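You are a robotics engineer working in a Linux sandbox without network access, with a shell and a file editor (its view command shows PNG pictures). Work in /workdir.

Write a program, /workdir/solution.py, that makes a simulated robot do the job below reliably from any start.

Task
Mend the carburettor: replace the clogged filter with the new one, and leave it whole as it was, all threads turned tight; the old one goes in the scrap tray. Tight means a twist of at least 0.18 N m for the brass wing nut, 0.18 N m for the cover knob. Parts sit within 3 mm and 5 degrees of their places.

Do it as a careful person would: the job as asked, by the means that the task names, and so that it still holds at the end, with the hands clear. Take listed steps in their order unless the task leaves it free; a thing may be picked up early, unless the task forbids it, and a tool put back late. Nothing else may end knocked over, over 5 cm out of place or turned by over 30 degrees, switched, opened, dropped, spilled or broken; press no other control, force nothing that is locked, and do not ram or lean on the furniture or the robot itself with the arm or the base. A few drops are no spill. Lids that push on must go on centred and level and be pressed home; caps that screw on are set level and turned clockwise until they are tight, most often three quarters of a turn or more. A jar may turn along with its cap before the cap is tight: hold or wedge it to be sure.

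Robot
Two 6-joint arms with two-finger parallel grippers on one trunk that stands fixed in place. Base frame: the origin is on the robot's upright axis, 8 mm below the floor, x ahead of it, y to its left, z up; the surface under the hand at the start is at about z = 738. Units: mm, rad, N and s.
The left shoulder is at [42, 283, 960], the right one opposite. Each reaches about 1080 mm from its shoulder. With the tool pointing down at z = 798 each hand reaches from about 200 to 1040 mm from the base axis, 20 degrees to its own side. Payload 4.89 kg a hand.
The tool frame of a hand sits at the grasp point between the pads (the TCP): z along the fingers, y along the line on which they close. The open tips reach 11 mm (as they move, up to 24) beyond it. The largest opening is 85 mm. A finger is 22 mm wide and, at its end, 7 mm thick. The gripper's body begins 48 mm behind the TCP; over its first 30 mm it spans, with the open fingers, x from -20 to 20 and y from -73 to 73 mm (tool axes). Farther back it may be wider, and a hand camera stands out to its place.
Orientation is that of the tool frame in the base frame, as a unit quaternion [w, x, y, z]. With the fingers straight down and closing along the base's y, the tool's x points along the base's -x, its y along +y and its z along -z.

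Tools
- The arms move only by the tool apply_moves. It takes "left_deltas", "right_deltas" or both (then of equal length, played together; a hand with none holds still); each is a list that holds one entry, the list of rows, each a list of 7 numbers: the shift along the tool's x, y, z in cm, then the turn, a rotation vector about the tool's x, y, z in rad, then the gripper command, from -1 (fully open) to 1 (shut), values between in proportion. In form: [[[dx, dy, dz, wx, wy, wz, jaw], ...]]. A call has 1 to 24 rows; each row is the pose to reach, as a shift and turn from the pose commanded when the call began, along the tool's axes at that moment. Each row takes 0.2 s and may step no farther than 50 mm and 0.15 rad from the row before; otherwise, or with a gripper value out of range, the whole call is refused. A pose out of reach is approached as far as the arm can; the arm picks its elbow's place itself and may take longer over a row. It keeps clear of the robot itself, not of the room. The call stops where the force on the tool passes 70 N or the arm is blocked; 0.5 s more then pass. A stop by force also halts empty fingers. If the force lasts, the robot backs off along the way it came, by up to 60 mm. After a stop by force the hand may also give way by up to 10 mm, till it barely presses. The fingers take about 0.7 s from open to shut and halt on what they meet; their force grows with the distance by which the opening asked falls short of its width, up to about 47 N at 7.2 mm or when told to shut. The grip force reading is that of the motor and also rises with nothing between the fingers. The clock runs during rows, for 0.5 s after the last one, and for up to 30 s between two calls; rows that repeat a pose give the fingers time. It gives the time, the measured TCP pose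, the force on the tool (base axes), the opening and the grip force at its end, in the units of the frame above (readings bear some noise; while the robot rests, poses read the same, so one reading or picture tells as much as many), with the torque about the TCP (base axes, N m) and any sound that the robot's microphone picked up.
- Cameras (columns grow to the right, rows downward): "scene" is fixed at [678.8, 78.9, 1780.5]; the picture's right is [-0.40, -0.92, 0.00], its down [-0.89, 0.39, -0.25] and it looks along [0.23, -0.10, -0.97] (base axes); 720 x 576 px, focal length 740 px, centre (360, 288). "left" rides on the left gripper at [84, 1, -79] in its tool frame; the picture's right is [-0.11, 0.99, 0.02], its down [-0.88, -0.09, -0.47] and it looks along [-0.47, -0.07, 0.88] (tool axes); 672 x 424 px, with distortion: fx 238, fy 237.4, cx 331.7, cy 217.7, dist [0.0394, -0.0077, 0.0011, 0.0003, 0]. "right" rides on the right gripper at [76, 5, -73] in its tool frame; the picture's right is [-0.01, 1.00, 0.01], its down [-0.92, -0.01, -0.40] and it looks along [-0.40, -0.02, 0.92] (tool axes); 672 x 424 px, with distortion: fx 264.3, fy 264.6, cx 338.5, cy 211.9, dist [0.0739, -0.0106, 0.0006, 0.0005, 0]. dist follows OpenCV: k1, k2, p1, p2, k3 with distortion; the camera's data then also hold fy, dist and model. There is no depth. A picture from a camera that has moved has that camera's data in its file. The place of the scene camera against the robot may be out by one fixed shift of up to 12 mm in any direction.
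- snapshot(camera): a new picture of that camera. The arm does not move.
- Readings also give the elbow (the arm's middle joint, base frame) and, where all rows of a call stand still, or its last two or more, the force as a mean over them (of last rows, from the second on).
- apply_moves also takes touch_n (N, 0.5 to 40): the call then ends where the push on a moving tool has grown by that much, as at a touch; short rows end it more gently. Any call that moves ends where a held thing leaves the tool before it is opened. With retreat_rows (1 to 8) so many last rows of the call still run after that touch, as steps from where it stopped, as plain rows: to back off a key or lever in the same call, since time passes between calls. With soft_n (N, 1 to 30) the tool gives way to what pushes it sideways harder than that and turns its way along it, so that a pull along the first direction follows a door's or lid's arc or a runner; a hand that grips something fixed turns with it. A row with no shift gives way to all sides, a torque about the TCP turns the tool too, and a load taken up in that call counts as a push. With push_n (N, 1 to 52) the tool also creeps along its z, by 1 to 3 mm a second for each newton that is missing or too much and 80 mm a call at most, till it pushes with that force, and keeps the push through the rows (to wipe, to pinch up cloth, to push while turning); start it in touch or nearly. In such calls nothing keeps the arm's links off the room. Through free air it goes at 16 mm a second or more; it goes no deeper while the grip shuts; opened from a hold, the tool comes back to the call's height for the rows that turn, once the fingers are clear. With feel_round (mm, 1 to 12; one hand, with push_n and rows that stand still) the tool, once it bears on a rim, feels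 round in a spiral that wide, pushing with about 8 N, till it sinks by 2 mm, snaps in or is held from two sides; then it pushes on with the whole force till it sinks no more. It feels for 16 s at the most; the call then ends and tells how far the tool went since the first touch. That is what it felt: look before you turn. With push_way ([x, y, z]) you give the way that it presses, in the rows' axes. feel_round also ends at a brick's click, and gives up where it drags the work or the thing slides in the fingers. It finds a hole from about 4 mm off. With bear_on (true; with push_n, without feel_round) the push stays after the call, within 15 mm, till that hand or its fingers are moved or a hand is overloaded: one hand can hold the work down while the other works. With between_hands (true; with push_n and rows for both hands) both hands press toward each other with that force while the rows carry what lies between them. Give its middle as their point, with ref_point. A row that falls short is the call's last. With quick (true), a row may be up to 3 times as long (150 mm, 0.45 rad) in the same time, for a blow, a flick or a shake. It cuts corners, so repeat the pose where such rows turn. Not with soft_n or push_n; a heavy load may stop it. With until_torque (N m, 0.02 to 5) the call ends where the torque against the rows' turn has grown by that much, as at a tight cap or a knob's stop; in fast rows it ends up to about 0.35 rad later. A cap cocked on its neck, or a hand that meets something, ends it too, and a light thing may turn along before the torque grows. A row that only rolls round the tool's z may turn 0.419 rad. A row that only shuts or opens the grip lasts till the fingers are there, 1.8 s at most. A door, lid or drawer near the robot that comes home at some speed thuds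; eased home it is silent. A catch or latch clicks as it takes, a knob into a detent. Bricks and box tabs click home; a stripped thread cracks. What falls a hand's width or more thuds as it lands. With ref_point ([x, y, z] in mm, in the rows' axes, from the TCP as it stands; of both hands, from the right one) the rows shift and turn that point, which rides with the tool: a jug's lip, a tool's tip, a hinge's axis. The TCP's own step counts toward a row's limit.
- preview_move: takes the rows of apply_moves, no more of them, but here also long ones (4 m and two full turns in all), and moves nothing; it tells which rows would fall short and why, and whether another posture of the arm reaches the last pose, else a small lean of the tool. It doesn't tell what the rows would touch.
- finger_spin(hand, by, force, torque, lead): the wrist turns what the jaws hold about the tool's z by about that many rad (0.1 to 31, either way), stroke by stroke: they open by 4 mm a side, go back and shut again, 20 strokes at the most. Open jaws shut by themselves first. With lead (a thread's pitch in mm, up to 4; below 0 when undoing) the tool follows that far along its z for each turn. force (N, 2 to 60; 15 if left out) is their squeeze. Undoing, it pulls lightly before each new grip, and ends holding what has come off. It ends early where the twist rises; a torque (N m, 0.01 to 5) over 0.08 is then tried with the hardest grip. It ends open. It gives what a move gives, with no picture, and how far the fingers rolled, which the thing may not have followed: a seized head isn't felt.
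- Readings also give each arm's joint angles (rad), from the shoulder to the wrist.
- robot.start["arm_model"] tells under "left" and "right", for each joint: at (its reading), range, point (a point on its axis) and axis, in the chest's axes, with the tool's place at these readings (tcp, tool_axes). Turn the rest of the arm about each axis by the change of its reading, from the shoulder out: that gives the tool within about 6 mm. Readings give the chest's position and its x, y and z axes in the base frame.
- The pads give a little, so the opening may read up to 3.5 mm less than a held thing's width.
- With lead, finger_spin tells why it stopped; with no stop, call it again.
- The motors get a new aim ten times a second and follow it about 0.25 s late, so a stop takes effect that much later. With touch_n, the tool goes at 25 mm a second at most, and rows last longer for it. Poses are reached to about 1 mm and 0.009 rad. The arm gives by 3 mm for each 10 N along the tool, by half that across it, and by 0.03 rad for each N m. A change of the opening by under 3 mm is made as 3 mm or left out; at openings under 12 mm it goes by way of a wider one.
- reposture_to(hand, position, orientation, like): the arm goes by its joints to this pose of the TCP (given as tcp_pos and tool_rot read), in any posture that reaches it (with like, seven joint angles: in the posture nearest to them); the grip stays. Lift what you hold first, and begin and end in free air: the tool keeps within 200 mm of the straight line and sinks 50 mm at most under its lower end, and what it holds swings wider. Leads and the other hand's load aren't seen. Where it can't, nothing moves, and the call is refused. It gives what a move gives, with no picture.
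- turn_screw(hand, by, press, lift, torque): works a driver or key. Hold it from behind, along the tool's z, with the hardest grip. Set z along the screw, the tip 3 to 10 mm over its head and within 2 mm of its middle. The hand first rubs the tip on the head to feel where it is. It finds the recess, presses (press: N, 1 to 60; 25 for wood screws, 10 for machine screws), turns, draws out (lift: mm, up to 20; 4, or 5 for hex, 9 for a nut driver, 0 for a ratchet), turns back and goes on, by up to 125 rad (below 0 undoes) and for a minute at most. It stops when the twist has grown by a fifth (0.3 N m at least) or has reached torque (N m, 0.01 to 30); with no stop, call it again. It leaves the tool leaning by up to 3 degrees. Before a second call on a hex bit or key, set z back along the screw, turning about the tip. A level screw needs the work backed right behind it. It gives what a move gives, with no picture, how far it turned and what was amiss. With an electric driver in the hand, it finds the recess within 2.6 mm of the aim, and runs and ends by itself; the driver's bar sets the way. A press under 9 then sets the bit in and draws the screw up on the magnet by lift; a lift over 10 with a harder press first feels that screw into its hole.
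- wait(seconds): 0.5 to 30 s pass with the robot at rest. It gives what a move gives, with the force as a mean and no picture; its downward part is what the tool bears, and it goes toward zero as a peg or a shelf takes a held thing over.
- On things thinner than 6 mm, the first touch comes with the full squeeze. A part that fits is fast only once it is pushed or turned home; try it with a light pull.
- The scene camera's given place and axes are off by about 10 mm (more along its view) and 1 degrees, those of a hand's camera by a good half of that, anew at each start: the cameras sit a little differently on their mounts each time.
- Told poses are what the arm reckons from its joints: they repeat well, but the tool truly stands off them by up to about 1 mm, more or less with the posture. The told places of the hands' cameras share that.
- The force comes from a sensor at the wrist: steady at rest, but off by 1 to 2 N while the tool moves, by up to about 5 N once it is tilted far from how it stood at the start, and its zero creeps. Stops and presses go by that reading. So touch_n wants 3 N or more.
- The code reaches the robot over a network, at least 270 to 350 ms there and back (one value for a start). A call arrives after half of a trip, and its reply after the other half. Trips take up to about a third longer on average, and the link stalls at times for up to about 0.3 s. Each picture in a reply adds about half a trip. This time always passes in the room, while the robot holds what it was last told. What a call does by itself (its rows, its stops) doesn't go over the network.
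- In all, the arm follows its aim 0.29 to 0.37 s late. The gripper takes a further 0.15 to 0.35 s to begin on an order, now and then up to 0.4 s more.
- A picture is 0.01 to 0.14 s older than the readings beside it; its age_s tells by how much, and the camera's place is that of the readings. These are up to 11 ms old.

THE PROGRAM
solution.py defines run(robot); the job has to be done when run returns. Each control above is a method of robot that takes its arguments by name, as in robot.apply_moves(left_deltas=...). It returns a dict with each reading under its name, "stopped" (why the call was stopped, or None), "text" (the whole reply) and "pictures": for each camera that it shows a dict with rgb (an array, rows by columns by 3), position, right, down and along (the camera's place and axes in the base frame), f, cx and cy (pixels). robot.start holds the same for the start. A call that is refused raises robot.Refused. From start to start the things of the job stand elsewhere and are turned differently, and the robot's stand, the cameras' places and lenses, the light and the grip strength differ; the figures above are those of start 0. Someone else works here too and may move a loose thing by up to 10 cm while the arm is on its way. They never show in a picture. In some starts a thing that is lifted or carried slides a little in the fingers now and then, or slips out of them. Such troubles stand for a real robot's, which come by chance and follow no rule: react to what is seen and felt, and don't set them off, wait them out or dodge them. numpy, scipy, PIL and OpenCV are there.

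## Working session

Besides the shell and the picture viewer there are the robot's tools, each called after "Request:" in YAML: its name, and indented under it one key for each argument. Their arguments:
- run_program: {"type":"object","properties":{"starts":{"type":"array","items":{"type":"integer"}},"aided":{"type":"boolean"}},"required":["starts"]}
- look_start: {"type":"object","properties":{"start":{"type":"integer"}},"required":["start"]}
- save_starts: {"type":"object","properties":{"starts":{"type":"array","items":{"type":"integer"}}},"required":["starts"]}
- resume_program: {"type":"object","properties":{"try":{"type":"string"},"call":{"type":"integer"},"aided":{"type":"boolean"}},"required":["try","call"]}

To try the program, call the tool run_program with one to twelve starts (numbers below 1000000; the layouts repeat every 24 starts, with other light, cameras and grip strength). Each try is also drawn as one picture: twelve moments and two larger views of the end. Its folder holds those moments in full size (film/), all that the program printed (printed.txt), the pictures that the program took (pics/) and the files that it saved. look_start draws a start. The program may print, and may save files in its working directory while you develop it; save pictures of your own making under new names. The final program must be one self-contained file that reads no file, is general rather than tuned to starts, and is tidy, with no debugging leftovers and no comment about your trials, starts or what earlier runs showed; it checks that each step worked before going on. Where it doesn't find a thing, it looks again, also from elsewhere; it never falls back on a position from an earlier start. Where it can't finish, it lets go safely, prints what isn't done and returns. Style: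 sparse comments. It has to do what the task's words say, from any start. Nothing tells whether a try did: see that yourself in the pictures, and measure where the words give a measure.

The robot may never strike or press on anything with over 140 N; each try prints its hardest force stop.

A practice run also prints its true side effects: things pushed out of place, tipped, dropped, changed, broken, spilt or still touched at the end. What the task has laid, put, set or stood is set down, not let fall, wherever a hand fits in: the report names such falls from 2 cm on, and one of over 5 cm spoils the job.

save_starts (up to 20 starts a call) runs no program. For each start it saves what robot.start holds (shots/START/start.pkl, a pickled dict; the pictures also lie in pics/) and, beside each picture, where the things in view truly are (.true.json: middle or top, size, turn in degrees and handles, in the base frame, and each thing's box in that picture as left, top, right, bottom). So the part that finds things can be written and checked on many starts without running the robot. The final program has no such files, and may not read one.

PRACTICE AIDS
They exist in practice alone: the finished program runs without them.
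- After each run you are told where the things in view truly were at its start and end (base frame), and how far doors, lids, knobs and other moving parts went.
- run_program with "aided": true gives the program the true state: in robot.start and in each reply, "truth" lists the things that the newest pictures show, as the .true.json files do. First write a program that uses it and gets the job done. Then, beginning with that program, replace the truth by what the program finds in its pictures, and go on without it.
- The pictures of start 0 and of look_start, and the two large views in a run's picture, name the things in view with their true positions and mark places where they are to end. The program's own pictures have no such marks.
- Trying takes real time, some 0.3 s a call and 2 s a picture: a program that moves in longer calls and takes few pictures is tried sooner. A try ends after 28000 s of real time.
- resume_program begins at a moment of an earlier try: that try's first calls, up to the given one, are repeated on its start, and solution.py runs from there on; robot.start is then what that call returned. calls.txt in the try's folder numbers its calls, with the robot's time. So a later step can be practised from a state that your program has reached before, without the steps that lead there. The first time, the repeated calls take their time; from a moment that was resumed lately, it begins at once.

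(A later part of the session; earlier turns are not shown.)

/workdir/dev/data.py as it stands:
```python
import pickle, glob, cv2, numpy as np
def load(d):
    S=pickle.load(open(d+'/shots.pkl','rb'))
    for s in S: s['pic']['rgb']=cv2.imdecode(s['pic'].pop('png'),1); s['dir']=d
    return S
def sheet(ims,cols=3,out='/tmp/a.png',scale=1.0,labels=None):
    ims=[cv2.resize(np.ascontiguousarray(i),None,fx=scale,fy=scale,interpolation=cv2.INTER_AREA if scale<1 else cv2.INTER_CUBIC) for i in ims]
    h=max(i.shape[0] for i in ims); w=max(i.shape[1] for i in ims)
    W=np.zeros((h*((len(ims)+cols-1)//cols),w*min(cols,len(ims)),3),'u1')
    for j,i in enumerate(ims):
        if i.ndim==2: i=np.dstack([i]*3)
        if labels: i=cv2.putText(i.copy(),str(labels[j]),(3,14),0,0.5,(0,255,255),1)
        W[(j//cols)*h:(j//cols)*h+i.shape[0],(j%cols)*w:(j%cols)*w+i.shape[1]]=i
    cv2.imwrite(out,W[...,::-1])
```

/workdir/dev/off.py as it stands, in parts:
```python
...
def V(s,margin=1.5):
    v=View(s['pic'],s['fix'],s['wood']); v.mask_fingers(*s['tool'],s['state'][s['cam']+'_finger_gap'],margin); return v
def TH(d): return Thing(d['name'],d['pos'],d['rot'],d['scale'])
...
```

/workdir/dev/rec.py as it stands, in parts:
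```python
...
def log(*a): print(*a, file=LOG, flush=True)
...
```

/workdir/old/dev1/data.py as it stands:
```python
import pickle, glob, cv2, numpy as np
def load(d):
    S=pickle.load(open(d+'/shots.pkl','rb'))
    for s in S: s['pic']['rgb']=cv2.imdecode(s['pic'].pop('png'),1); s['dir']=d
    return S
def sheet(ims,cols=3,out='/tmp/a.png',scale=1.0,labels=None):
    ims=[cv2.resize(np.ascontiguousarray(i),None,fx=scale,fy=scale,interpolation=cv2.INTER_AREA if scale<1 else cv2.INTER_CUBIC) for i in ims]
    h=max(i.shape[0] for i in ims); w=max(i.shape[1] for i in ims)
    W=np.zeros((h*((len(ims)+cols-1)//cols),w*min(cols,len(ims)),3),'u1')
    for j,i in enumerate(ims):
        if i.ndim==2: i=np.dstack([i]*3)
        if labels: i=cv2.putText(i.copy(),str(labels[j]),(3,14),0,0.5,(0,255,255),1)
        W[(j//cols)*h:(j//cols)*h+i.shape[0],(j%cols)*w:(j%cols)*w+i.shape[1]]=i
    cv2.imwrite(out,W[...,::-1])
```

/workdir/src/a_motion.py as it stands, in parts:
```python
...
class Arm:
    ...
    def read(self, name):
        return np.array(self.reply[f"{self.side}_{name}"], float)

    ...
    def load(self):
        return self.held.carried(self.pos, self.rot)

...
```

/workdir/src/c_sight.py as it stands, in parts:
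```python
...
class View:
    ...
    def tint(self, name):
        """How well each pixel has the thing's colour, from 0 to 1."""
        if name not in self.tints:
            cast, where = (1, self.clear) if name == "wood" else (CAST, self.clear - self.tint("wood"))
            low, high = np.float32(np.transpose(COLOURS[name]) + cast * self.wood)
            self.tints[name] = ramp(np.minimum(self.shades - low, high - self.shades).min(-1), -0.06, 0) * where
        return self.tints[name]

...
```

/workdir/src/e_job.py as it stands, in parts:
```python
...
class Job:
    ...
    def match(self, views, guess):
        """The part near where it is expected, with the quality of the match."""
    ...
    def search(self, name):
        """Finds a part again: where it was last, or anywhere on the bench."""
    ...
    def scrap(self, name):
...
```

Request:
run_program:
  starts: [0,22,9,10]
  aided: true

```text
start 0: the program ran to its end; ended at 940 s after 524 calls; force stops 0; side effects: none; picture: runs/024_start0/film.png
truly, at the start (base frame, mm): mower carburettor middle [858.0, 23.0, 811.0], turned -107.0 degrees; new filter middle [864.0, 320.0, 773.0], turned -8.0 degrees; air filter cover middle [858.0, 23.0, 832.0], turned -107.0 degrees; cover knob middle [858.0, 23.0, 883.0], turned -107.0 degrees; scrap tray top [1010.0, -253.0, 742.0], turned -66.0 degrees; air cleaner board middle [942.0, 347.0, 743.0], turned -66.0 degrees
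truly, at the end (base frame, mm): mower carburettor middle [857.0, 23.0, 811.0], turned -107.0 degrees; air filter cover middle [857.0, 23.0, 832.0], turned -107.0 degrees; cover knob middle [857.0, 23.0, 883.0], turned 14.0 degrees; clogged filter middle [1013.0, -245.0, 768.0], turned -125.0 degrees; scrap tray top [1010.0, -253.0, 742.0], turned -66.0 degrees
Trouble: the new filter has shifted in the fingers
The filter is changed, both threads are tight, and the old filter is in the scrap tray.

start 22: the program ran to its end; ended at 1007 s after 557 calls; force stops 0; side effects: none; picture: runs/024_start22/film.png
truly, at the start (base frame, mm): mower carburettor middle [882.0, 230.0, 799.0], turned -105.0 degrees; new filter middle [945.0, 466.0, 765.0], turned 163.0 degrees; air filter cover middle [882.0, 230.0, 818.0], turned -105.0 degrees; cover knob middle [882.0, 230.0, 866.0], turned 172.0 degrees; scrap tray top [1012.0, 13.0, 736.0], turned -94.0 degrees
truly, at the end (base frame, mm): mower carburettor middle [882.0, 230.0, 799.0], turned -105.0 degrees; new filter middle [945.0, 466.0, 765.0], turned 163.0 degrees; filter end plate middle [711.0, 309.0, 736.0], turned -99.0 degrees; air filter cover middle [687.0, 183.0, 770.0], turned -110.0 degrees; brass wing nut middle [687.0, 57.0, 740.0], turned 71.0 degrees; cover knob middle [795.0, 45.0, 740.0], turned -41.0 degrees; clogged filter middle [726.0, -35.0, 756.0], turned -116.0 degrees; scrap tray top [1012.0, 13.0, 736.0], turned -94.0 degrees
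Trouble: the scrap tray has moved
Trouble: the scrap tray is not in sight
Trouble: the scrap tray has moved
Trouble: the scrap tray has moved
Trouble: the scrap tray is not in sight
Trouble: the scrap tray has moved
Trouble: the old filter is not to be found
Not done: scrap old filter
Not done: put back new filter
Not done: put back plate
Not done: put back nut
Not done: put back cover
Not done: put back knob

start 9: the program ran to its end; ended at 1025 s after 548 calls; force stops 0; side effects: none; picture: runs/024_start9/film.png
truly, at the start (base frame, mm): mower carburettor middle [808.0, 90.0, 792.0], turned -89.0 degrees; new filter middle [960.0, 319.0, 751.0], turned 173.0 degrees; air filter cover middle [808.0, 90.0, 812.0], turned -89.0 degrees; cover knob middle [808.0, 90.0, 861.0], turned -89.0 degrees; scrap tray top [923.0, -143.0, 727.0], turned -115.0 degrees; scrap tray middle [923.0, -143.0, 737.0], turned -115.0 degrees
truly, at the end (base frame, mm): mower carburettor middle [807.0, 91.0, 792.0], turned -89.0 degrees; air filter cover middle [807.0, 90.0, 812.0], turned -89.0 degrees; cover knob middle [807.0, 91.0, 861.0], turned 123.0 degrees; clogged filter middle [929.0, -136.0, 751.0], turned -105.0 degrees; scrap tray top [923.0, -143.0, 727.0], turned -115.0 degrees
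The filter is changed, both threads are tight, and the old filter is in the scrap tray.

start 10: the program ran to its end; ended at 1942 s after 1226 calls; force stops 0; side effects: none; picture: runs/024_start10/film.png
truly, at the start (base frame, mm): mower carburettor middle [918.0, 169.0, 805.0], turned -118.0 degrees; new filter middle [799.0, 419.0, 770.0], turned -84.0 degrees; air filter cover middle [918.0, 169.0, 824.0], turned -118.0 degrees; cover knob middle [918.0, 169.0, 873.0], turned 86.0 degrees; scrap tray top [974.0, -120.0, 741.0], turned -76.0 degrees; air cleaner board middle [890.0, 434.0, 741.0], turned -90.0 degrees
truly, at the end (base frame, mm): mower carburettor middle [902.0, 166.0, 805.0], turned 25.0 degrees; air filter cover middle [901.0, 166.0, 824.0], turned 45.0 degrees; cover knob middle [902.0, 166.0, 871.0], turned -131.0 degrees; clogged filter middle [975.0, -117.0, 765.0], turned -133.0 degrees; scrap tray top [974.0, -120.0, 741.0], turned -76.0 degrees
The filter is changed, both threads are tight, and the old filter is in the scrap tray.
```

View /tmp/a.png

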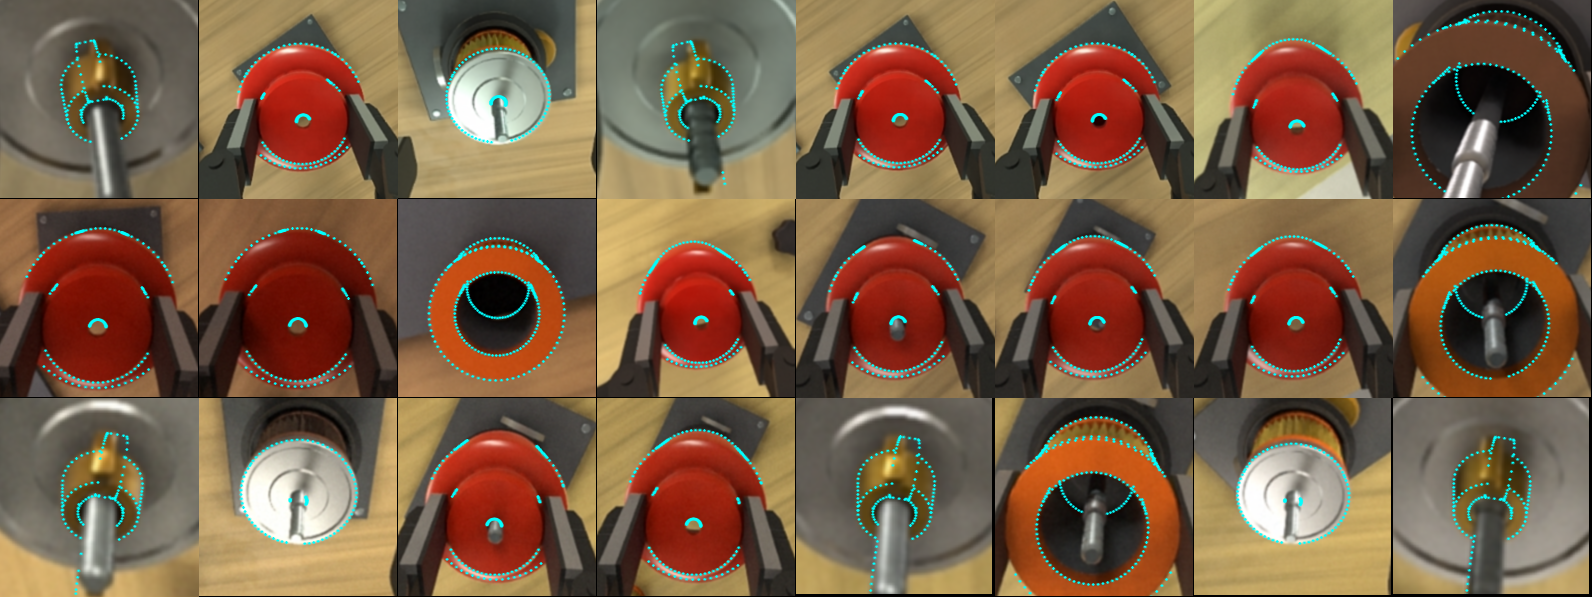

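```bash
cd /workdir; L=runs/024_start10/log.txt; grep -n -E '^> |TROUBLE|mower|tighten' $L | cut -c1-120 | awk 'NR<50 || /^[0-9]*:> /' ; n=$(grep -n '> tighten' $L | head -1 | cut -d: -f1); sed -n "$((n-6)),$((n+60))p" $L | grep -v ' wait ' | sed 's/  */ /g' | cut -c1-230
```

```text
1:> get_bearings()
4:      T mower carburettor [918, 169, 805] yaw -118 tilt 0 [736, 873]
93:> take_off(knob)
117:      T mower carburettor [919, 169, 805] yaw -117 tilt 0 [736, 873]
141:      T mower carburettor [918, 169, 805] yaw -117 tilt 0 [736, 873]
184:> take_off(cover)
221:> take_off(nut)
247:      T mower carburettor [918, 168, 805] yaw -116 tilt 0 [736, 873]
309:      T mower carburettor [918, 169, 805] yaw -116 tilt 0 [736, 873]
334:> take_off(plate)
374:> scrap(old filter)
425:> put_back(new filter)
497:> put_back(plate)
541:> put_back(nut)
654:      T mower carburettor [918, 168, 805] yaw -117 tilt 0 [736, 873]
666:      T mower carburettor [917, 168, 805] yaw -117 tilt 0 [736, 873]
670:>>> tighten(left nut)
672:      T mower carburettor [918, 168, 805] yaw -116 tilt 0 [736, 873]
675:   #344 snap left tighten(left nut) locate(left nut) (shot 73)
697:      T mower carburettor [918, 167, 805] yaw -117 tilt 0 [736, 873]
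704:      T mower carburettor [918, 168, 805] yaw -118 tilt 0 [736, 873]
710:      T mower carburettor [918, 167, 805] yaw -118 tilt 0 [736, 873]
716:      T mower carburettor [918, 168, 805] yaw -119 tilt 0 [736, 873]
731:      T mower carburettor [918, 167, 805] yaw -120 tilt 0 [736, 873]
737:      T mower carburettor [918, 168, 805] yaw -121 tilt 0 [736, 873]
746:      T mower carburettor [918, 168, 805] yaw -123 tilt 0 [736, 873]
750:      T mower carburettor [917, 168, 805] yaw -123 tilt 0 [736, 873]
758:      T mower carburettor [918, 169, 805] yaw -125 tilt 0 [736, 873]
763:      T mower carburettor [917, 168, 805] yaw -125 tilt 0 [736, 873]
773:      T mower carburettor [918, 168, 805] yaw -127 tilt 0 [736, 873]
776:      T mower carburettor [917, 168, 805] yaw -127 tilt 0 [736, 873]
782:      T mower carburettor [917, 168, 805] yaw -129 tilt 0 [736, 873]
791:      T mower carburettor [918, 169, 805] yaw -132 tilt 0 [736, 873]
796:      T mower carburettor [918, 168, 805] yaw -132 tilt 0 [736, 873]
804:      T mower carburettor [918, 168, 805] yaw -135 tilt 0 [736, 873]
813:      T mower carburettor [918, 168, 805] yaw -137 tilt 0 [736, 873]
823:= tighten(left nut) True
825:      T mower carburettor [918, 169, 805] yaw -136 tilt 0 [736, 873]
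838:> put_back(cover)
894:> put_back(knob)
930:      T mower carburettor [917, 169, 805] yaw -137 tilt 0 [736, 873]
958:      T mower carburettor [916, 169, 805] yaw -137 tilt 0 [736, 873]
972:      T mower carburettor [917, 167, 805] yaw -137 tilt 0 [736, 873]
979:      T mower carburettor [918, 170, 805] yaw -138 tilt 0 [736, 873]
986:      T mower carburettor [917, 170, 805] yaw -138 tilt 0 [736, 873]
1001:      T mower carburettor [917, 169, 805] yaw -139 tilt 0 [736, 873]
1014:      T mower carburettor [916, 168, 805] yaw -139 tilt 0 [736, 873]
1017:>>> tighten(left knob)
1019:      T mower carburettor [915, 168, 805] yaw -138 tilt 0 [736, 873]
3791:> free_hands()
 #341 t663 l n1 [ 0.31 -0.04 0.63 0. 0. -0.07 -0.04] p [917.2, 167.6, 867.6] q6 1.635 F [1.3, -0.4, -1.0] M [0.06, 0.17, 0.03] g 44.4 0.1 
 #342 t667 l n14 [0. 0. 0.51 0. 0. 3.21 1. ] {'until_torque': 0.1} p [917.2, 167.3, 867.4] q6 -0.367 F [2.4, 2.2, -0.9] M [-0.36, 0.12, -0.07] g 14.5 92.7 ['stopped in row 11 (left hand): the torque grew by the amount asked; the c
 T mower carburettor [917, 168, 805] yaw -117 tilt 0 [736, 873]
 T new filter [917, 168, 809] yaw -102 tilt 0 [785, 833]
 T filter end plate [917, 168, 837] yaw -117 tilt 0 [833, 841]
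 T brass wing nut [917, 168, 849] yaw -30 tilt 0 [841, 856]
>>> tighten(left nut)
 #343 t668 l n2 [ 0. 0. 0. 0. 0. 0. -0.04] p [917.4, 167.4, 867.4] q6 -0.363 F [1.81, 0.65, -0.9] M [-0.12, 0.23, -0.01] g 44.9 0.0 
 T mower carburettor [918, 168, 805] yaw -116 tilt 0 [736, 873]
 T filter end plate [918, 168, 837] yaw -117 tilt 0 [833, 841]
 T brass wing nut [918, 168, 849] yaw -30 tilt 0 [841, 856]
 #344 snap left tighten(left nut) locate(left nut) (shot 73)
 refine (<base [917.3 167.4 736. ] tilt 0.00 yaw 1.11> 0.81)
= match((v73) <nut [917.3 167.4 840.8] tilt 0.00 yaw 0.00>) (<nut [917.4 167.5 840. ] tilt 0.00 yaw 2.62> 0.78)
= locate(left nut) <nut [917.4 167.5 840. ] tilt 0.00 yaw 2.62>
= torque() -0.01
 #348 t675 l n1 [0. 0. 0. 0. 0. 0. 1.] p [917.3, 167.5, 867.3] q6 -0.361 F [1.9, 0.79, -0.91] M [0.08, 0.17, -0.04] g 14.5 92.5 
 #349 t676 l n1 [-0. -0. 2. 0. -0. 0. 1.] p [917.5, 167.3, 867.3] q6 -0.361 F [3.6, 0.9, 1.4] M [-0.7, 0.5, 0.1] g 14.5 92.7 
 #350 t677 l n1 [ 0. -0. 0.25 0. -0. 0.08 1. ] p [917.5, 167.1, 867.4] q6 -0.438 F [3.3, 1.0, 0.8] M [0.42, 0.04, 0.12] g 14.5 92.6 
 T filter end plate [918, 167, 837] yaw -117 tilt 0 [833, 841]
 T brass wing nut [918, 168, 849] yaw -34 tilt 0 [841, 856]
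 T new filter [918, 168, 809] yaw -102 tilt 0 [785, 833]
= torque() 0.05
 #354 t682 l n1 [ 0. -0. 0.25 0. -0. 0.08 1. ] p [917.6, 166.7, 867.5] q6 -0.515 F [1.8, 2.1, 3.9] M [-0.3, 0.49, 0.26] g 14.5 92.4 
 T new filter [917, 167, 809] yaw -103 tilt 0 [785, 833]
 T brass wing nut [918, 168, 849] yaw -38 tilt 0 [841, 856]
 T mower carburettor [918, 167, 805] yaw -117 tilt 0 [736, 873]
 T brass wing nut [918, 167, 849] yaw -39 tilt 0 [841, 856]
 T new filter [918, 167, 809] yaw -103 tilt 0 [785, 833]
= torque() 0.08
 #358 t688 l n1 [ 0. -0. 0.25 -0. -0. 0.08 1. ] p [917.6, 167.0, 867.7] q6 -0.593 F [1.5, 1.9, 4.2] M [0.16, -0.18, 0.29] g 14.5 93.1 
 T mower carburettor [918, 168, 805] yaw -118 tilt 0 [736, 873]
 T new filter [917, 168, 809] yaw -103 tilt 0 [785, 833]
 T filter end plate [918, 167, 837] yaw -119 tilt 0 [833, 841]
 T brass wing nut [918, 168, 849] yaw -43 tilt 0 [841, 856]
 T mower carburettor [918, 167, 805] yaw -118 tilt 0 [736, 873]
 T new filter [917, 167, 809] yaw -104 tilt 0 [785, 833]
 T brass wing nut [918, 167, 849] yaw -43 tilt 0 [841, 856]
= torque() 0.14
 #362 t693 l n1 [ 0. -0. 0.25 -0. 0. 0.08 1. ] p [917.7, 166.8, 867.9] q6 -0.675 F [2.2, -0.8, 3.5] M [0.3, 0.1, 0.39] g 13.9 92.2 
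 T mower carburettor [918, 168, 805] yaw -119 tilt 0 [736, 873]
 T new filter [917, 168, 809] yaw -104 tilt 0 [785, 833]
 T brass wing nut [918, 168, 849] yaw -47 tilt 0 [841, 856]
 T new filter [918, 167, 809] yaw -105 tilt 0 [785, 833]
 T new filter [918, 168, 809] yaw -105 tilt 0 [785, 833]
= torque() 0.14
 #366 t698 l n1 [ 0. -0. 0.25 -0. -0. 0.08 1. ] p [917.7, 167.1, 868.1] q6 -0.752 F [0.5, -0.1, 6.8] M [-0.45, 0.7, 0.32] g 13.9 92.7 
 T new filter [917, 168, 809] yaw -105 tilt 0 [785, 833]
 T brass wing nut [918, 168, 849] yaw -51 tilt 0 [841, 856]
 T filter end plate [918, 167, 837] yaw -121 tilt 0 [833, 841]
```

```bash
cd /workdir && L=runs/024_start10/log.txt; for r in 670,823 1017,1200; do sed -n ${r}p $L | grep -E '^   #|torque\(' | grep -v -E ' wait |snap' | sed -E 's/.*( p \[.*)/\1/' | cut -c1-110 | paste -sd' ' | sed 's/ p \[/\n[/g' | head -32; done; grep -m3 ' wait ' $L; for s in 0 9; do grep -E 'torque\(|tighten' runs/024_start$s/log.txt | grep -v snap| paste -sd' ' | sed 's/= torque()//g'; done; grep -E '= tighten' $L | wc -l; head -c 1500 runs/024_start10/calls.txt; grep -n -E '^3(5[0-4])' runs/024_start10/calls.txt | cut -c1-300
```

```text
[917.4, 167.4, 867.4] q6 -0.363 F [1.81, 0.65, -0.9] M [-0.12, 0.23, -0.01] g 44.9 0.0  = torque() -0.01 
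[917.3, 167.5, 867.3] q6 -0.361 F [1.9, 0.79, -0.91] M [0.08, 0.17, -0.04] g 14.5 92.5  
[917.5, 167.3, 867.3] q6 -0.361 F [3.6, 0.9, 1.4] M [-0.7, 0.5, 0.1] g 14.5 92.7  
[917.5, 167.1, 867.4] q6 -0.438 F [3.3, 1.0, 0.8] M [0.42, 0.04, 0.12] g 14.5 92.6  = torque() 0.05 
[917.6, 166.7, 867.5] q6 -0.515 F [1.8, 2.1, 3.9] M [-0.3, 0.49, 0.26] g 14.5 92.4  = torque() 0.08 
[917.6, 167.0, 867.7] q6 -0.593 F [1.5, 1.9, 4.2] M [0.16, -0.18, 0.29] g 14.5 93.1  = torque() 0.14 
[917.7, 166.8, 867.9] q6 -0.675 F [2.2, -0.8, 3.5] M [0.3, 0.1, 0.39] g 13.9 92.2  = torque() 0.14 
[917.7, 167.1, 868.1] q6 -0.752 F [0.5, -0.1, 6.8] M [-0.45, 0.7, 0.32] g 13.9 92.7  = torque() 0.08 
[917.8, 167.2, 868.2] q6 -0.829 F [1.5, 0.2, 5.9] M [-0.25, 0.13, 0.51] g 13.9 92.3  = torque() 0.14 
[917.4, 167.1, 868.3] q6 -0.909 F [1.7, -0.6, 7.1] M [0.11, 0.31, 0.41] g 13.9 92.5  = torque() 0.18 
[917.5, 167.9, 868.3] q6 -0.986 F [2.8, 0.1, 7.5] M [0.12, 0.19, 0.54] g 13.9 92.2  = torque() 0.24 
[917.3, 167.6, 868.4] q6 -1.061 F [1.6, -0.6, 7.9] M [0.03, 0.44, 0.56] g 13.9 92.5  = torque() 0.25 
[917.1, 167.5, 868.4] q6 -1.145 F [1.0, -0.4, 9.7] M [-0.04, 0.41, 0.58] g 13.9 92.5  = torque() 0.29 
[917.8, 167.4, 868.5] q6 -1.223 F [3.3, 0.0, 6.9] M [0.03, 0.16, 0.51] g 13.9 93.0  = torque() 0.29 
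[917.9, 167.3, 868.5] q6 -1.307 F [0.3, -0.1, 9.7] M [0.12, 0.37, 0.55] g 13.9 92.4  = torque() 0.32 
[917.9, 167.2, 868.5] q6 -1.382 F [1.9, -0.1, 9.2] M [0.15, 0.3, 0.61] g 13.9 93.5  = torque() 0.32 
[917.5, 167.2, 868.6] q6 -1.388 F [2.8, 0.1, 0.8] M [0.01, 0.51, -0.38] g 13.9 92.9 

[915.6, 168.6, 888.0] q6 1.007 F [1.1, 0.6, -1.2] M [-0.07, 0.14, -0.02] g 44.0 0.1  
[914.9, 166.4, 889.0] q6 1.014 F [1.3, 0.3, -1.0] M [-0.02, 0.19, -0.01] g 43.5 0.0  = torque() -0.01 
[914.4, 166.7, 889.1] q6 1.012 F [0.67, 0.66, -0.52] M [0.1, -0.09, -0.01] g 30.8 55.5  
[914.4, 166.7, 889.1] q6 1.012 F [-1.2, 1.1, 4.5] M [-0.45, 0.32, -0.01] g 30.8 55.8  
[914.1, 166.8, 889.2] q6 0.932 F [-1.2, -0.2, 3.7] M [-0.23, -0.03, 0.12] g 30.8 55.6  = torque() -0.02 
[913.7, 166.9, 889.1] q6 0.859 F [4.1, -0.6, 2.3] M [0.21, 0.76, 0.12] g 30.8 55.5  = torque() -0.03 
[914.6, 167.4, 888.7] q6 0.777 F [-4.8, 2.3, 8.1] M [-0.38, -0.17, 0.04] g 30.8 54.8  = torque() 0.00 
[914.3, 167.3, 888.6] q6 0.698 F [-1.1, 3.5, 6.5] M [-0.27, 0.57, 0.02] g 30.8 54.8  = torque() -0.06 
[914.5, 167.3, 888.5] q6 0.623 F [1.4, 0.6, 4.7] M [0.75, 0.66, 0.24] g 30.8 54.3  = torque() -0.01 
[914.6, 167.2, 888.1] q6 0.538 F [3.4, 1.3, 4.1] M [0.85, 0.54, 0.16] g 30.8 54.8  = torque() -0.08 
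[914.5, 167.0, 887.8] q6 0.456 F [2.5, -1.6, 0.6] M [0.32, 0.05, 0.08] g 30.8 54.4  = torque() -0.02 
[914.4, 166.7, 887.7] q6 0.478 F [1.6, 3.9, -1.7] M [-0.46, 0.33, -0.09] g 30.4 53.9  
[914.2, 166.9, 889.5] q6 2.405 F [1.8, 0.1, -1.1] M [0.01, 0.23, -0.04] g 44.0 0.5  
[914.0, 166.7, 889.6] q6 2.388 F [2.3, 0.3, -1.3] M [-0.43, 0.87, -0.17] g 29.9 53.9 ['stopped in row 3 (le 
[914.2, 166.5, 888.9] q6 1.004 F [2.1, 1.0, -1.3] M [-0.09, 0.29, -0.02] g 44.0 0.0  = torque() -0.02 
[913.9, 166.5, 889.2] q6 1.005 F [1.33, 0.62, -0.05] M [0.11, 1.08, -0.01] g 30.8 53.8  
[913.5, 166.8, 889.2] q6 1.007 F [-2.6, 2.1, 3.8] M [-0.38, -0.5, -0.1] g 30.8 53.7  
[913.9, 166.7, 889.1] q6 0.937 F [-0.7, 0.4, 6.4] M [0.42, 1.28, 0.3] g 30.8 53.7  = torque() 0.08 
[913.4, 166.7, 888.8] q6 0.857 F [-1.5, 2.1, 5.4] M [-0.58, 0.22, 0.27] g 30.8 53.6  = torque() 0.05 
[914.0, 167.0, 888.3] q6 0.777 F [-2.4, 2.4, 5.6] M [-0.1, 0.63, 0.13] g 30.8 53.6 
   #345 t670 r wait n1 [0 0 0 0 0 0 0] {'seconds': 0.5} p [499.7, -399.9, 1038.3] q6 2.707 F [-0.23, 0.47, -0.12] M [-0.08, -0.04, -0.01] g 74.5 0.1 
   #346 t672 r wait n1 [0 0 0 0 0 0 0] {'seconds': 0.5} p [499.7, -399.9, 1038.3] q6 2.707 F [-0.25, 0.45, -0.11] M [-0.07, -0.04, 0.0] g 74.5 0.1 
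   #347 t673 r wait n1 [0 0 0 0 0 0 0] {'seconds': 0.5} p [499.7, -399.9, 1038.3] q6 2.707 F [-0.25, 0.46, -0.12] M [-0.07, -0.07, -0.01] g 74.5 0.2 
>>> tighten(left nut)  -0.01  0.23  0.21  0.15  0.09  0.10  0.39 = tighten(left nut) True >>> tighten(left knob)  -0.01  0.11  0.16  0.13  0.22  0.30  0.33 = tighten(left knob) True
>>> tighten(left nut)  0.01  0.10  0.15  0.17  0.15  0.15  0.13  0.15  0.23  0.27  0.28  0.25  0.46 = tighten(left nut) True >>> tighten(left knob)  0.02  0.15  0.17  0.21  0.27  0.31  0.28  0.29  0.24  0.19  0.18  0.35  0.27  0.42 = tighten(left knob) True
17
1 1.5 s apply_moves
2 1.8 s snapshot
3 4.1 s apply_moves
4 5.7 s apply_moves
5 6.0 s snapshot
6 8.3 s apply_moves
7 8.7 s snapshot
8 12.3 s apply_moves
9 12.6 s snapshot
10 15.1 s apply_moves
11 17.6 s apply_moves
12 17.9 s snapshot
13 20.8 s apply_moves
14 21.9 s apply_moves
15 22.2 s snapshot
16 24.1 s apply_moves
17 25.2 s apply_moves
18 25.6 s snapshot
19 27.6 s apply_moves
20 28.8 s apply_moves
21 29.1 s snapshot
22 31.1 s apply_moves
23 32.2 s apply_moves
24 32.5 s snapshot
25 34.6 s apply_moves
26 35.0 s snapshot
27 39.5 s apply_moves
28 41.8 s apply_moves
29 43.6 s apply_moves
30 44.7 s apply_moves
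31 46.7 s apply_moves
32 49.0 s apply_moves
33 50.4 s apply_moves
34 54.1 s apply_moves
35 58.9 s apply_moves
36 60.9 s apply_moves
37 61.2 s snapshot
38 63.7 s apply_moves
39 64.9 s apply_moves
40 66.0 s apply_moves
41 66.3 s snapshot
42 68.3 s apply_moves
43 69.4 s apply_moves
44 70.6 s apply_moves
45 70.9 s snapshot
46 72.8 s apply_moves
47 74.0 s apply_moves
48 75.2 s apply_moves
49 75.5 s snapshot
50 77.5 s apply_moves
51 78.6 s apply_moves
52 79.8 s apply_moves
53 80.0 s snapshot
54 82.0 s apply_moves
55 83.1 s apply_moves
56 84.3 s apply_moves
57 84.7 s snapshot
58 87.2 s apply_moves
59 88.4 s apply_moves
60 88.7 s snapshot
61 95.5 s apply_moves
62 97.8 s apply_moves
63 98.2 s snapshot
64 100.5 s apply_moves
65 102.8 s apply_moves
66 104.9 s apply_moves
67 105.3 s snapshot
68 107.7 s apply_moves
69 108.0 s snapshot
70 113.0 s apply_moves
71 113.4 s snapshot
72 117.0 350:350 677.3 s apply_moves
351:351 678.7 s wait
352:352 680.0 s wait
353:353 681.4 s wait
354:354 682.5 s apply_moves
```

```bash
cd /workdir && cat > dev/tw.py <<'E'
import re,sys
for d in sys.argv[1:]:
    on=False; out=''; yaw=None
    for l in open(d+'/log.txt'):
        m=re.search(r'T mower.*yaw (-?\d+)',l)
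        if m: yaw=int(m[1])
        if re.match(r'>+ (tighten|crack)',l): on=True; out=l.split()[1][:5]+' y%s:'%yaw
        elif on and (l.startswith(('= tighten','>')) or (out.startswith('crack') and 'snap' in l)): on=False; print(d[5:],out,'y%s'%yaw,l[2:30].strip() if l[0]=='=' else '')
        elif on:
            m=re.search(r'F \[.*?, .*?, (.*?)\] M \[.*?, .*?, (.*?)\]',l)
            if m and ' wait ' not in l: out+=' '+m[2].replace('0.','.')
            if l.startswith('= torque'): out+='('+l.split()[-1].replace('0.','.')+')'
E
python dev/tw.py runs/024_start{0,9,10} | cut -c1-260; grep -h -o -E "\['.*|\[\".*" runs/024_*/log.txt | cut -c1-110 | sed -E 's/[0-9]+/N/g' | sort | uniq -c | sort -rn | head -20; grep 'T cover knob' runs/024_start10/log.txt | awk '{print $6,$NF}' | uniq -c | tail -8
```

```text
024_start0 crack y-107: .08 -.04 y-107 
024_start0 crack y-107: .0 -.07 y-107 
024_start0 tight y-107: -.01 -.02(-.01) .01 .0 .31(.23) .3(.21) .22(.15) .15(.09) .22(.10) .55(.39) -.26 y-107 tighten(left nut) True
024_start0 tight y-107: -.01 -.01(-.01) .05 .06 .2(.11) .24(.16) .32(.13) .38(.22) .47(.30) .5(.33) -.33 y-107 tighten(left knob) True
024_start9 crack y-89: .15 -.02 y-89 
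024_start9 crack y-89: .02 -.01 y-89 
024_start9 tight y-89: .02(.01) .02 .02 .16(.10) .23(.15) .28(.17) .28(.15) .25(.15) .21(.13) .26(.15) .38(.23) .42(.27) .5(.28) .49(.25) .5(.46) -.06 y-89 tighten(left nut) True
024_start9 tight y-89: .03(.02) .0 .04 .23(.15) .32(.17) .37(.21) .42(.27) .54(.31) .5(.28) .49(.29) .44(.24) .39(.19) .3(.18) .64(.35) .59(.27) .74(.42) -.23 y-90 tighten(left knob) True
024_start10 crack y-118: .0 -.03 y-118 
024_start10 crack y-117: .02 -.08 y-116 
024_start10 tight y-117: -.01(-.01) -.04 .1 .12(.05) .26(.08) .29(.14) .39(.14) .32(.08) .51(.14) .41(.18) .54(.24) .56(.25) .58(.29) .51(.29) .55(.32) .61(.32) -.38 y-137 tighten(left nut) True
024_start10 tight y-139: -.02 -.01(-.01) -.01 -.01 .12(-.02) .12(-.03) .04(.00) .02(-.06) .24(-.01) .16(-.08) .08(-.02) -.09 y-148 tighten(left knob) False
024_start10 tight y-149: -.02(-.02) -.01 -.1 .3(.08) .27(.05) .13(.06) .42(.07) .02(-.10) .35(.04) .2(-.01) -.19 y-170 tighten(left knob) False
024_start10 tight y-170: -.04 -.04(-.04) -.05 -.02 .26(.01) .14(-.00) .14(-.01) .08(-.04) .36(.07) .17(-.09) .27(-.09) -.18 y166 tighten(left knob) False
024_start10 tight y163: -.02 -.03(-.03) -.13 -.18 .28(-.03) .3(-.04) .42(.05) .05(-.06) .31(.01) .46(.10) .25(.08) .13(.04) .14(-.12) .26(.02) -.12(-.22) -.03(-.07) -.08(.05) -.18(-.01) -.04(.12) .04(.06) .2(.08) -.03 y102 tighten(left knob) False
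024_start10 tight y100: -.03 -.01(-.01) -.14 -.12 -.05(-.07) .02(.01) .08(-.01) -.14(-.12) .0(-.13) -.02(-.04) -.07(-.14) -.24 y66 tighten(left knob) False
024_start10 tight y66: -.03 -.01(-.01) -.2 -.12 .11(-.03) .2(.01) -.04(.01) .23(-.02) .18(-.01) .31(.11) .03(-.00) .21(.04) .24(-.04) .29(.15) .02(.01) .19(.07) .1(.10) .11(.10) .26(.12) .14(.04) .14(.05) .07 y-3 tighten(left knob) False
024_start10 tight y-3: -.04 -.05(-.04) -.1 -.14 .07(-.04) .09(-.03) .25(-.02) .26(.01) .09(-.10) .25(.03) .31(.07) -.15 y-31 tighten(left knob) False
024_start10 tight y-31: -.04 -.03(-.03) -.1 .04 -.01(-.01) .04(-.13) -.04(-.15) .24(.04) .37(.06) .16(-.08) .29(-.06) -.3 y-63 tighten(left knob) False
024_start10 tight y-63: -.05 -.04(-.04) -.18 -.18 .16(-.04) .08(-.07) .1(.02) .12(-.07) .1(-.12) .36(.07) .13(-.04) -.19 y-93 tighten(left knob) False
024_start10 tight y-93: -.05(-.04) -.18 .07 .15(-.03) .18(-.09) .19(.00) .1(-.10) .33(.07) .4(-.01) .17(-.11) -.27 y-124 tighten(left knob) False
024_start10 tight y-124: -.03 -.05(-.05) -.08 -.1 .13(-.03) .29(.07) .27(-.04) .18(-.00) .32(.00) .47(.06) .23(.01) .0 y-152 tighten(left knob) False
024_start10 tight y-156: -.06 -.04(-.04) .03 -.14 .2(-.04) .21(-.01) .1(-.07) .3(-.05) .21(.01) .16(-.09) .2(-.04) .02 y176 tighten(left knob) False
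024_start10 tight y174: -.05(-.05) -.1 -.13 -.02(-.11) -.03(-.12) .2(-.05) .34(-.03) .37(-.04) .22(-.07) .39(-.05) -.32 y147 tighten(left knob) False
024_start10 tight y147: -.04(-.04) -.04 -.03 -.02(-.08) -.02(-.11) -.1(-.11) .22(.02) .26(-.14) .01(-.14) .27(-.08) -.24 y113 tighten(left knob) False
024_start10 tight y113: -.04 -.04(-.04) -.14 -.1 .12(.01) .0(-.10) .25(-.03) -.11(-.10) .16(-.04) .21(-.06) .31(.05) -.17 y85 tighten(left knob) False
024_start10 tight y84: -.04(-.04) -.13 -.18 .22(-.14) .22(.02) .42(.05) .27(-.03) .23(-.07) .34(-.02) .24(.12) .22(-.01) .18(-.05) .18(.04) -.03(-.03) .1(.12) .13(.14) .01(.01) .27(.20) .26(.24) .41(.22) .24 y25 tighten(left knob) True
     25 ["stopped in row N (left hand): the force on the tool changed by as much as was asked; the commanded pose now
     24 ["stopped in row N (left hand): the force on the tool changed by as much as was asked; the commanded pose now 
     17 ['stopped in row N (left hand): the torque grew by the amount asked; the commanded pose is now the measured on
      7 ["stopped in row N (right hand): the force on the tool changed by as much as was asked; the commanded pose no
      6 ['scrap(old filter)']
      4 ['stopped in row N (left hand): the torque grew by the amount asked; the commanded pose is now the measured o
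      1 ['search(old filter)']
      1 ['put_back(new filter)', 'put_on(new filter)', 'inspect(left)']
      1 875] 884]
      2 875] 883]
      2 874] 883]
      1 873] 882]
      1 872] 881]
      5 871] 880]
      1 872] 880]
    271 871] 880]
```

```bash
cd /workdir && grep -E 'TROUBLE|tray_|snap.*(survey|scrap\(old filter\) \(shot)' runs/024_start22/log.txt | cut -c1-150 | head -32; grep -B8 'not to be found' runs/024_start22/log.txt | cut -c1-200 | tail -4;  grep -E '= examine' runs/024_start*/log.txt | cut -c10-200; grep -B3 TROUBLE runs/024_start0/log.txt | cut -c1-200
cat > /tmp/t.py <<'E'
exec(open('dev/off.py').read())
S=load('runs/024_start22'); ims=[]
I=[i for i,s in enumerate(S) if s['tag'].startswith('scrap(old filter) survey') or s['tag']=='scrap(old filter)'][:7]
for i in I:
    v=V(S[i]); im=v.rgb.copy(); im[...,2]+=v.tint('tray')*150; ims.append(cv2.resize(im.clip(0,255).astype('u1'),(448,283)))
sheet(ims,4,labels=I)
E
sed -i "s/v=View(s\['pic'\],s\['fix'\],s\['wood'\]); v.mask_fingers(/v=View(s['pic'],s['fix'],s['wood']); s['tool'] and v.mask_fingers(/" dev/off.py; python /tmp/t.py
```

```text
   #2 snap left get_bearings() survey() (shot 3)
   #5 snap right get_bearings() survey() (shot 4)
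   #7 snap scene get_bearings() survey() (shot 5)
   #64 snap left get_bearings() survey() (shot 20)
   #68 snap right get_bearings() survey() (shot 21)
   #70 snap scene get_bearings() survey() (shot 22)
   #227 snap left scrap(old filter) survey() (shot 47)
   #230 snap right scrap(old filter) survey() (shot 48)
   #232 snap scene scrap(old filter) survey() (shot 49)
= tray_place(right) [990.   -39.   735.69]
   #245 snap right scrap(old filter) (shot 52)
= tray_moved(v52) True
TROUBLE Trouble the scrap tray has moved in ['scrap(old filter)']
   #270 snap left search(old filter) survey() (shot 57)
   #274 snap right search(old filter) survey() (shot 58)
   #276 snap scene search(old filter) survey() (shot 59)
   #311 snap left scrap(old filter) survey() (shot 66)
   #315 snap right scrap(old filter) survey() (shot 67)
   #317 snap scene scrap(old filter) survey() (shot 68)
TROUBLE Trouble the scrap tray is not in sight in ['scrap(old filter)']
   #335 snap left scrap(old filter) survey() (shot 72)
   #339 snap right scrap(old filter) survey() (shot 73)
   #341 snap scene scrap(old filter) survey() (shot 74)
= tray_place(right) [999.   -24.   735.69]
   #353 snap right scrap(old filter) (shot 77)
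= tray_moved(v77) True
TROUBLE Trouble the scrap tray has moved in ['scrap(old filter)']
   #378 snap left scrap(old filter) survey() (shot 82)
   #382 snap right scrap(old filter) survey() (shot 83)
   #384 snap scene scrap(old filter) survey() (shot 84)
= tray_place(right) [990.   -39.   735.69]
   #396 snap right scrap(old filter) (shot 87)
   #554 snap right search(old filter) examine(old filter [ 978.   -420.    739.69]) (shot 122)
= glimpses((v120 v121 v122) old filter 150) ()
= examine(old filter [ 978.   -420.    739.69]) (None 0)
TROUBLE Trouble the old filter is not to be found in ['search(old filter)']
start0/log.txt:= examine(new filter [858.   315.   769.85]) (<new filter [864.  320.3 747.8] tilt 0.01 yaw 0.08> 0.29)
start0/log.txt:= examine(new filter [861.   321.   746.87]) (<new filter [864.  320.6 747.6] tilt 0.01 yaw 0.03> 0.71)
start0/log.txt:= examine(new filter [ 818.91 -146.53  764.62]) (<new filter [ 819.4 -145.9  738.2] tilt 0.00 yaw 0.05> 0.67)
start10/log.txt:= examine(new filter [792.   411.   765.34]) (<new filter [798.2 418.4 745.4] tilt 0.01 yaw -0.05> 0.55)
start22/log.txt:= examine(old filter [726.03 -37.34 756.3 ]) (<old filter [711.1 -18.2 758.5] tilt 1.60 yaw 2.24> 0.20)
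start22/log.txt:= examine(old filter [1149.    366.    751.69]) (<old filter [1154.9  363.3  762.2] tilt 1.54 yaw 2.19> 0.18)
start22/log.txt:= examine(old filter [732.   -33.   751.69]) (<old filter [726.6 -37.2 731.5] tilt 0.00 yaw 0.22> 0.71)
start22/log.txt:= examine(old filter [726.54 -37.14 755.54]) (<old filter [726.3 -37.4 731.5] tilt 0.00 yaw -0.14> 0.73)
start22/log.txt:= examine(old filter [725.32 -35.58 756.28]) (<old filter [725.9 -35.1 731.4] tilt 0.00 yaw 0.11> 0.74)
start22/log.txt:= examine(old filter [726.06 -34.56 756.21]) (<old filter [725.9 -34.5 731.4] tilt 0.00 yaw -0.07> 0.70)
start22/log.txt:= examine(old filter [726.02 -34.45 755.41]) (<old filter [726.2 -34.7 731.6] tilt 0.00 yaw -0.01> 0.71)
start22/log.txt:= examine(old filter [726.01 -35.96 756.3 ]) (<old filter [726.2 -35.6 731.1] tilt 0.01 yaw -0.21> 0.36)
start22/log.txt:= examine(old filter [1149.    366.    751.69]) (<old filter [1170.   389.5  757.5] tilt 1.55 yaw -2.47> 0.19)
start22/log.txt:= examine(old filter [726.   -30.   751.69]) (<old filter [720.7 -62.8 758. ] tilt 1.55 yaw 1.56> 0.23)
start22/log.txt:= examine(old filter [1098.    345.    775.69]) (<old filter [1125.4  363.1  758.5] tilt 1.58 yaw -2.46> 0.18)
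start22/log.txt:= examine(old filter [ 978.   -420.    739.69]) (None 0)
start9/log.txt:= examine(new filter [948.   318.   752.57]) (<new filter [960.3 318.9 726.2] tilt 0.07 yaw 0.00> 0.51)
>>> inspect(left)
   #272 snap left put_on(new filter) inspect(left) (shot 62)
  refine (<new filter [857.9  23.3 815.2] tilt 0.00 yaw -0.06> 0.07)
TROUBLE Trouble the new filter has shifted in the fingers in ['put_back(new filter)', 'put_on(new filter)', 'inspect(left)']
```

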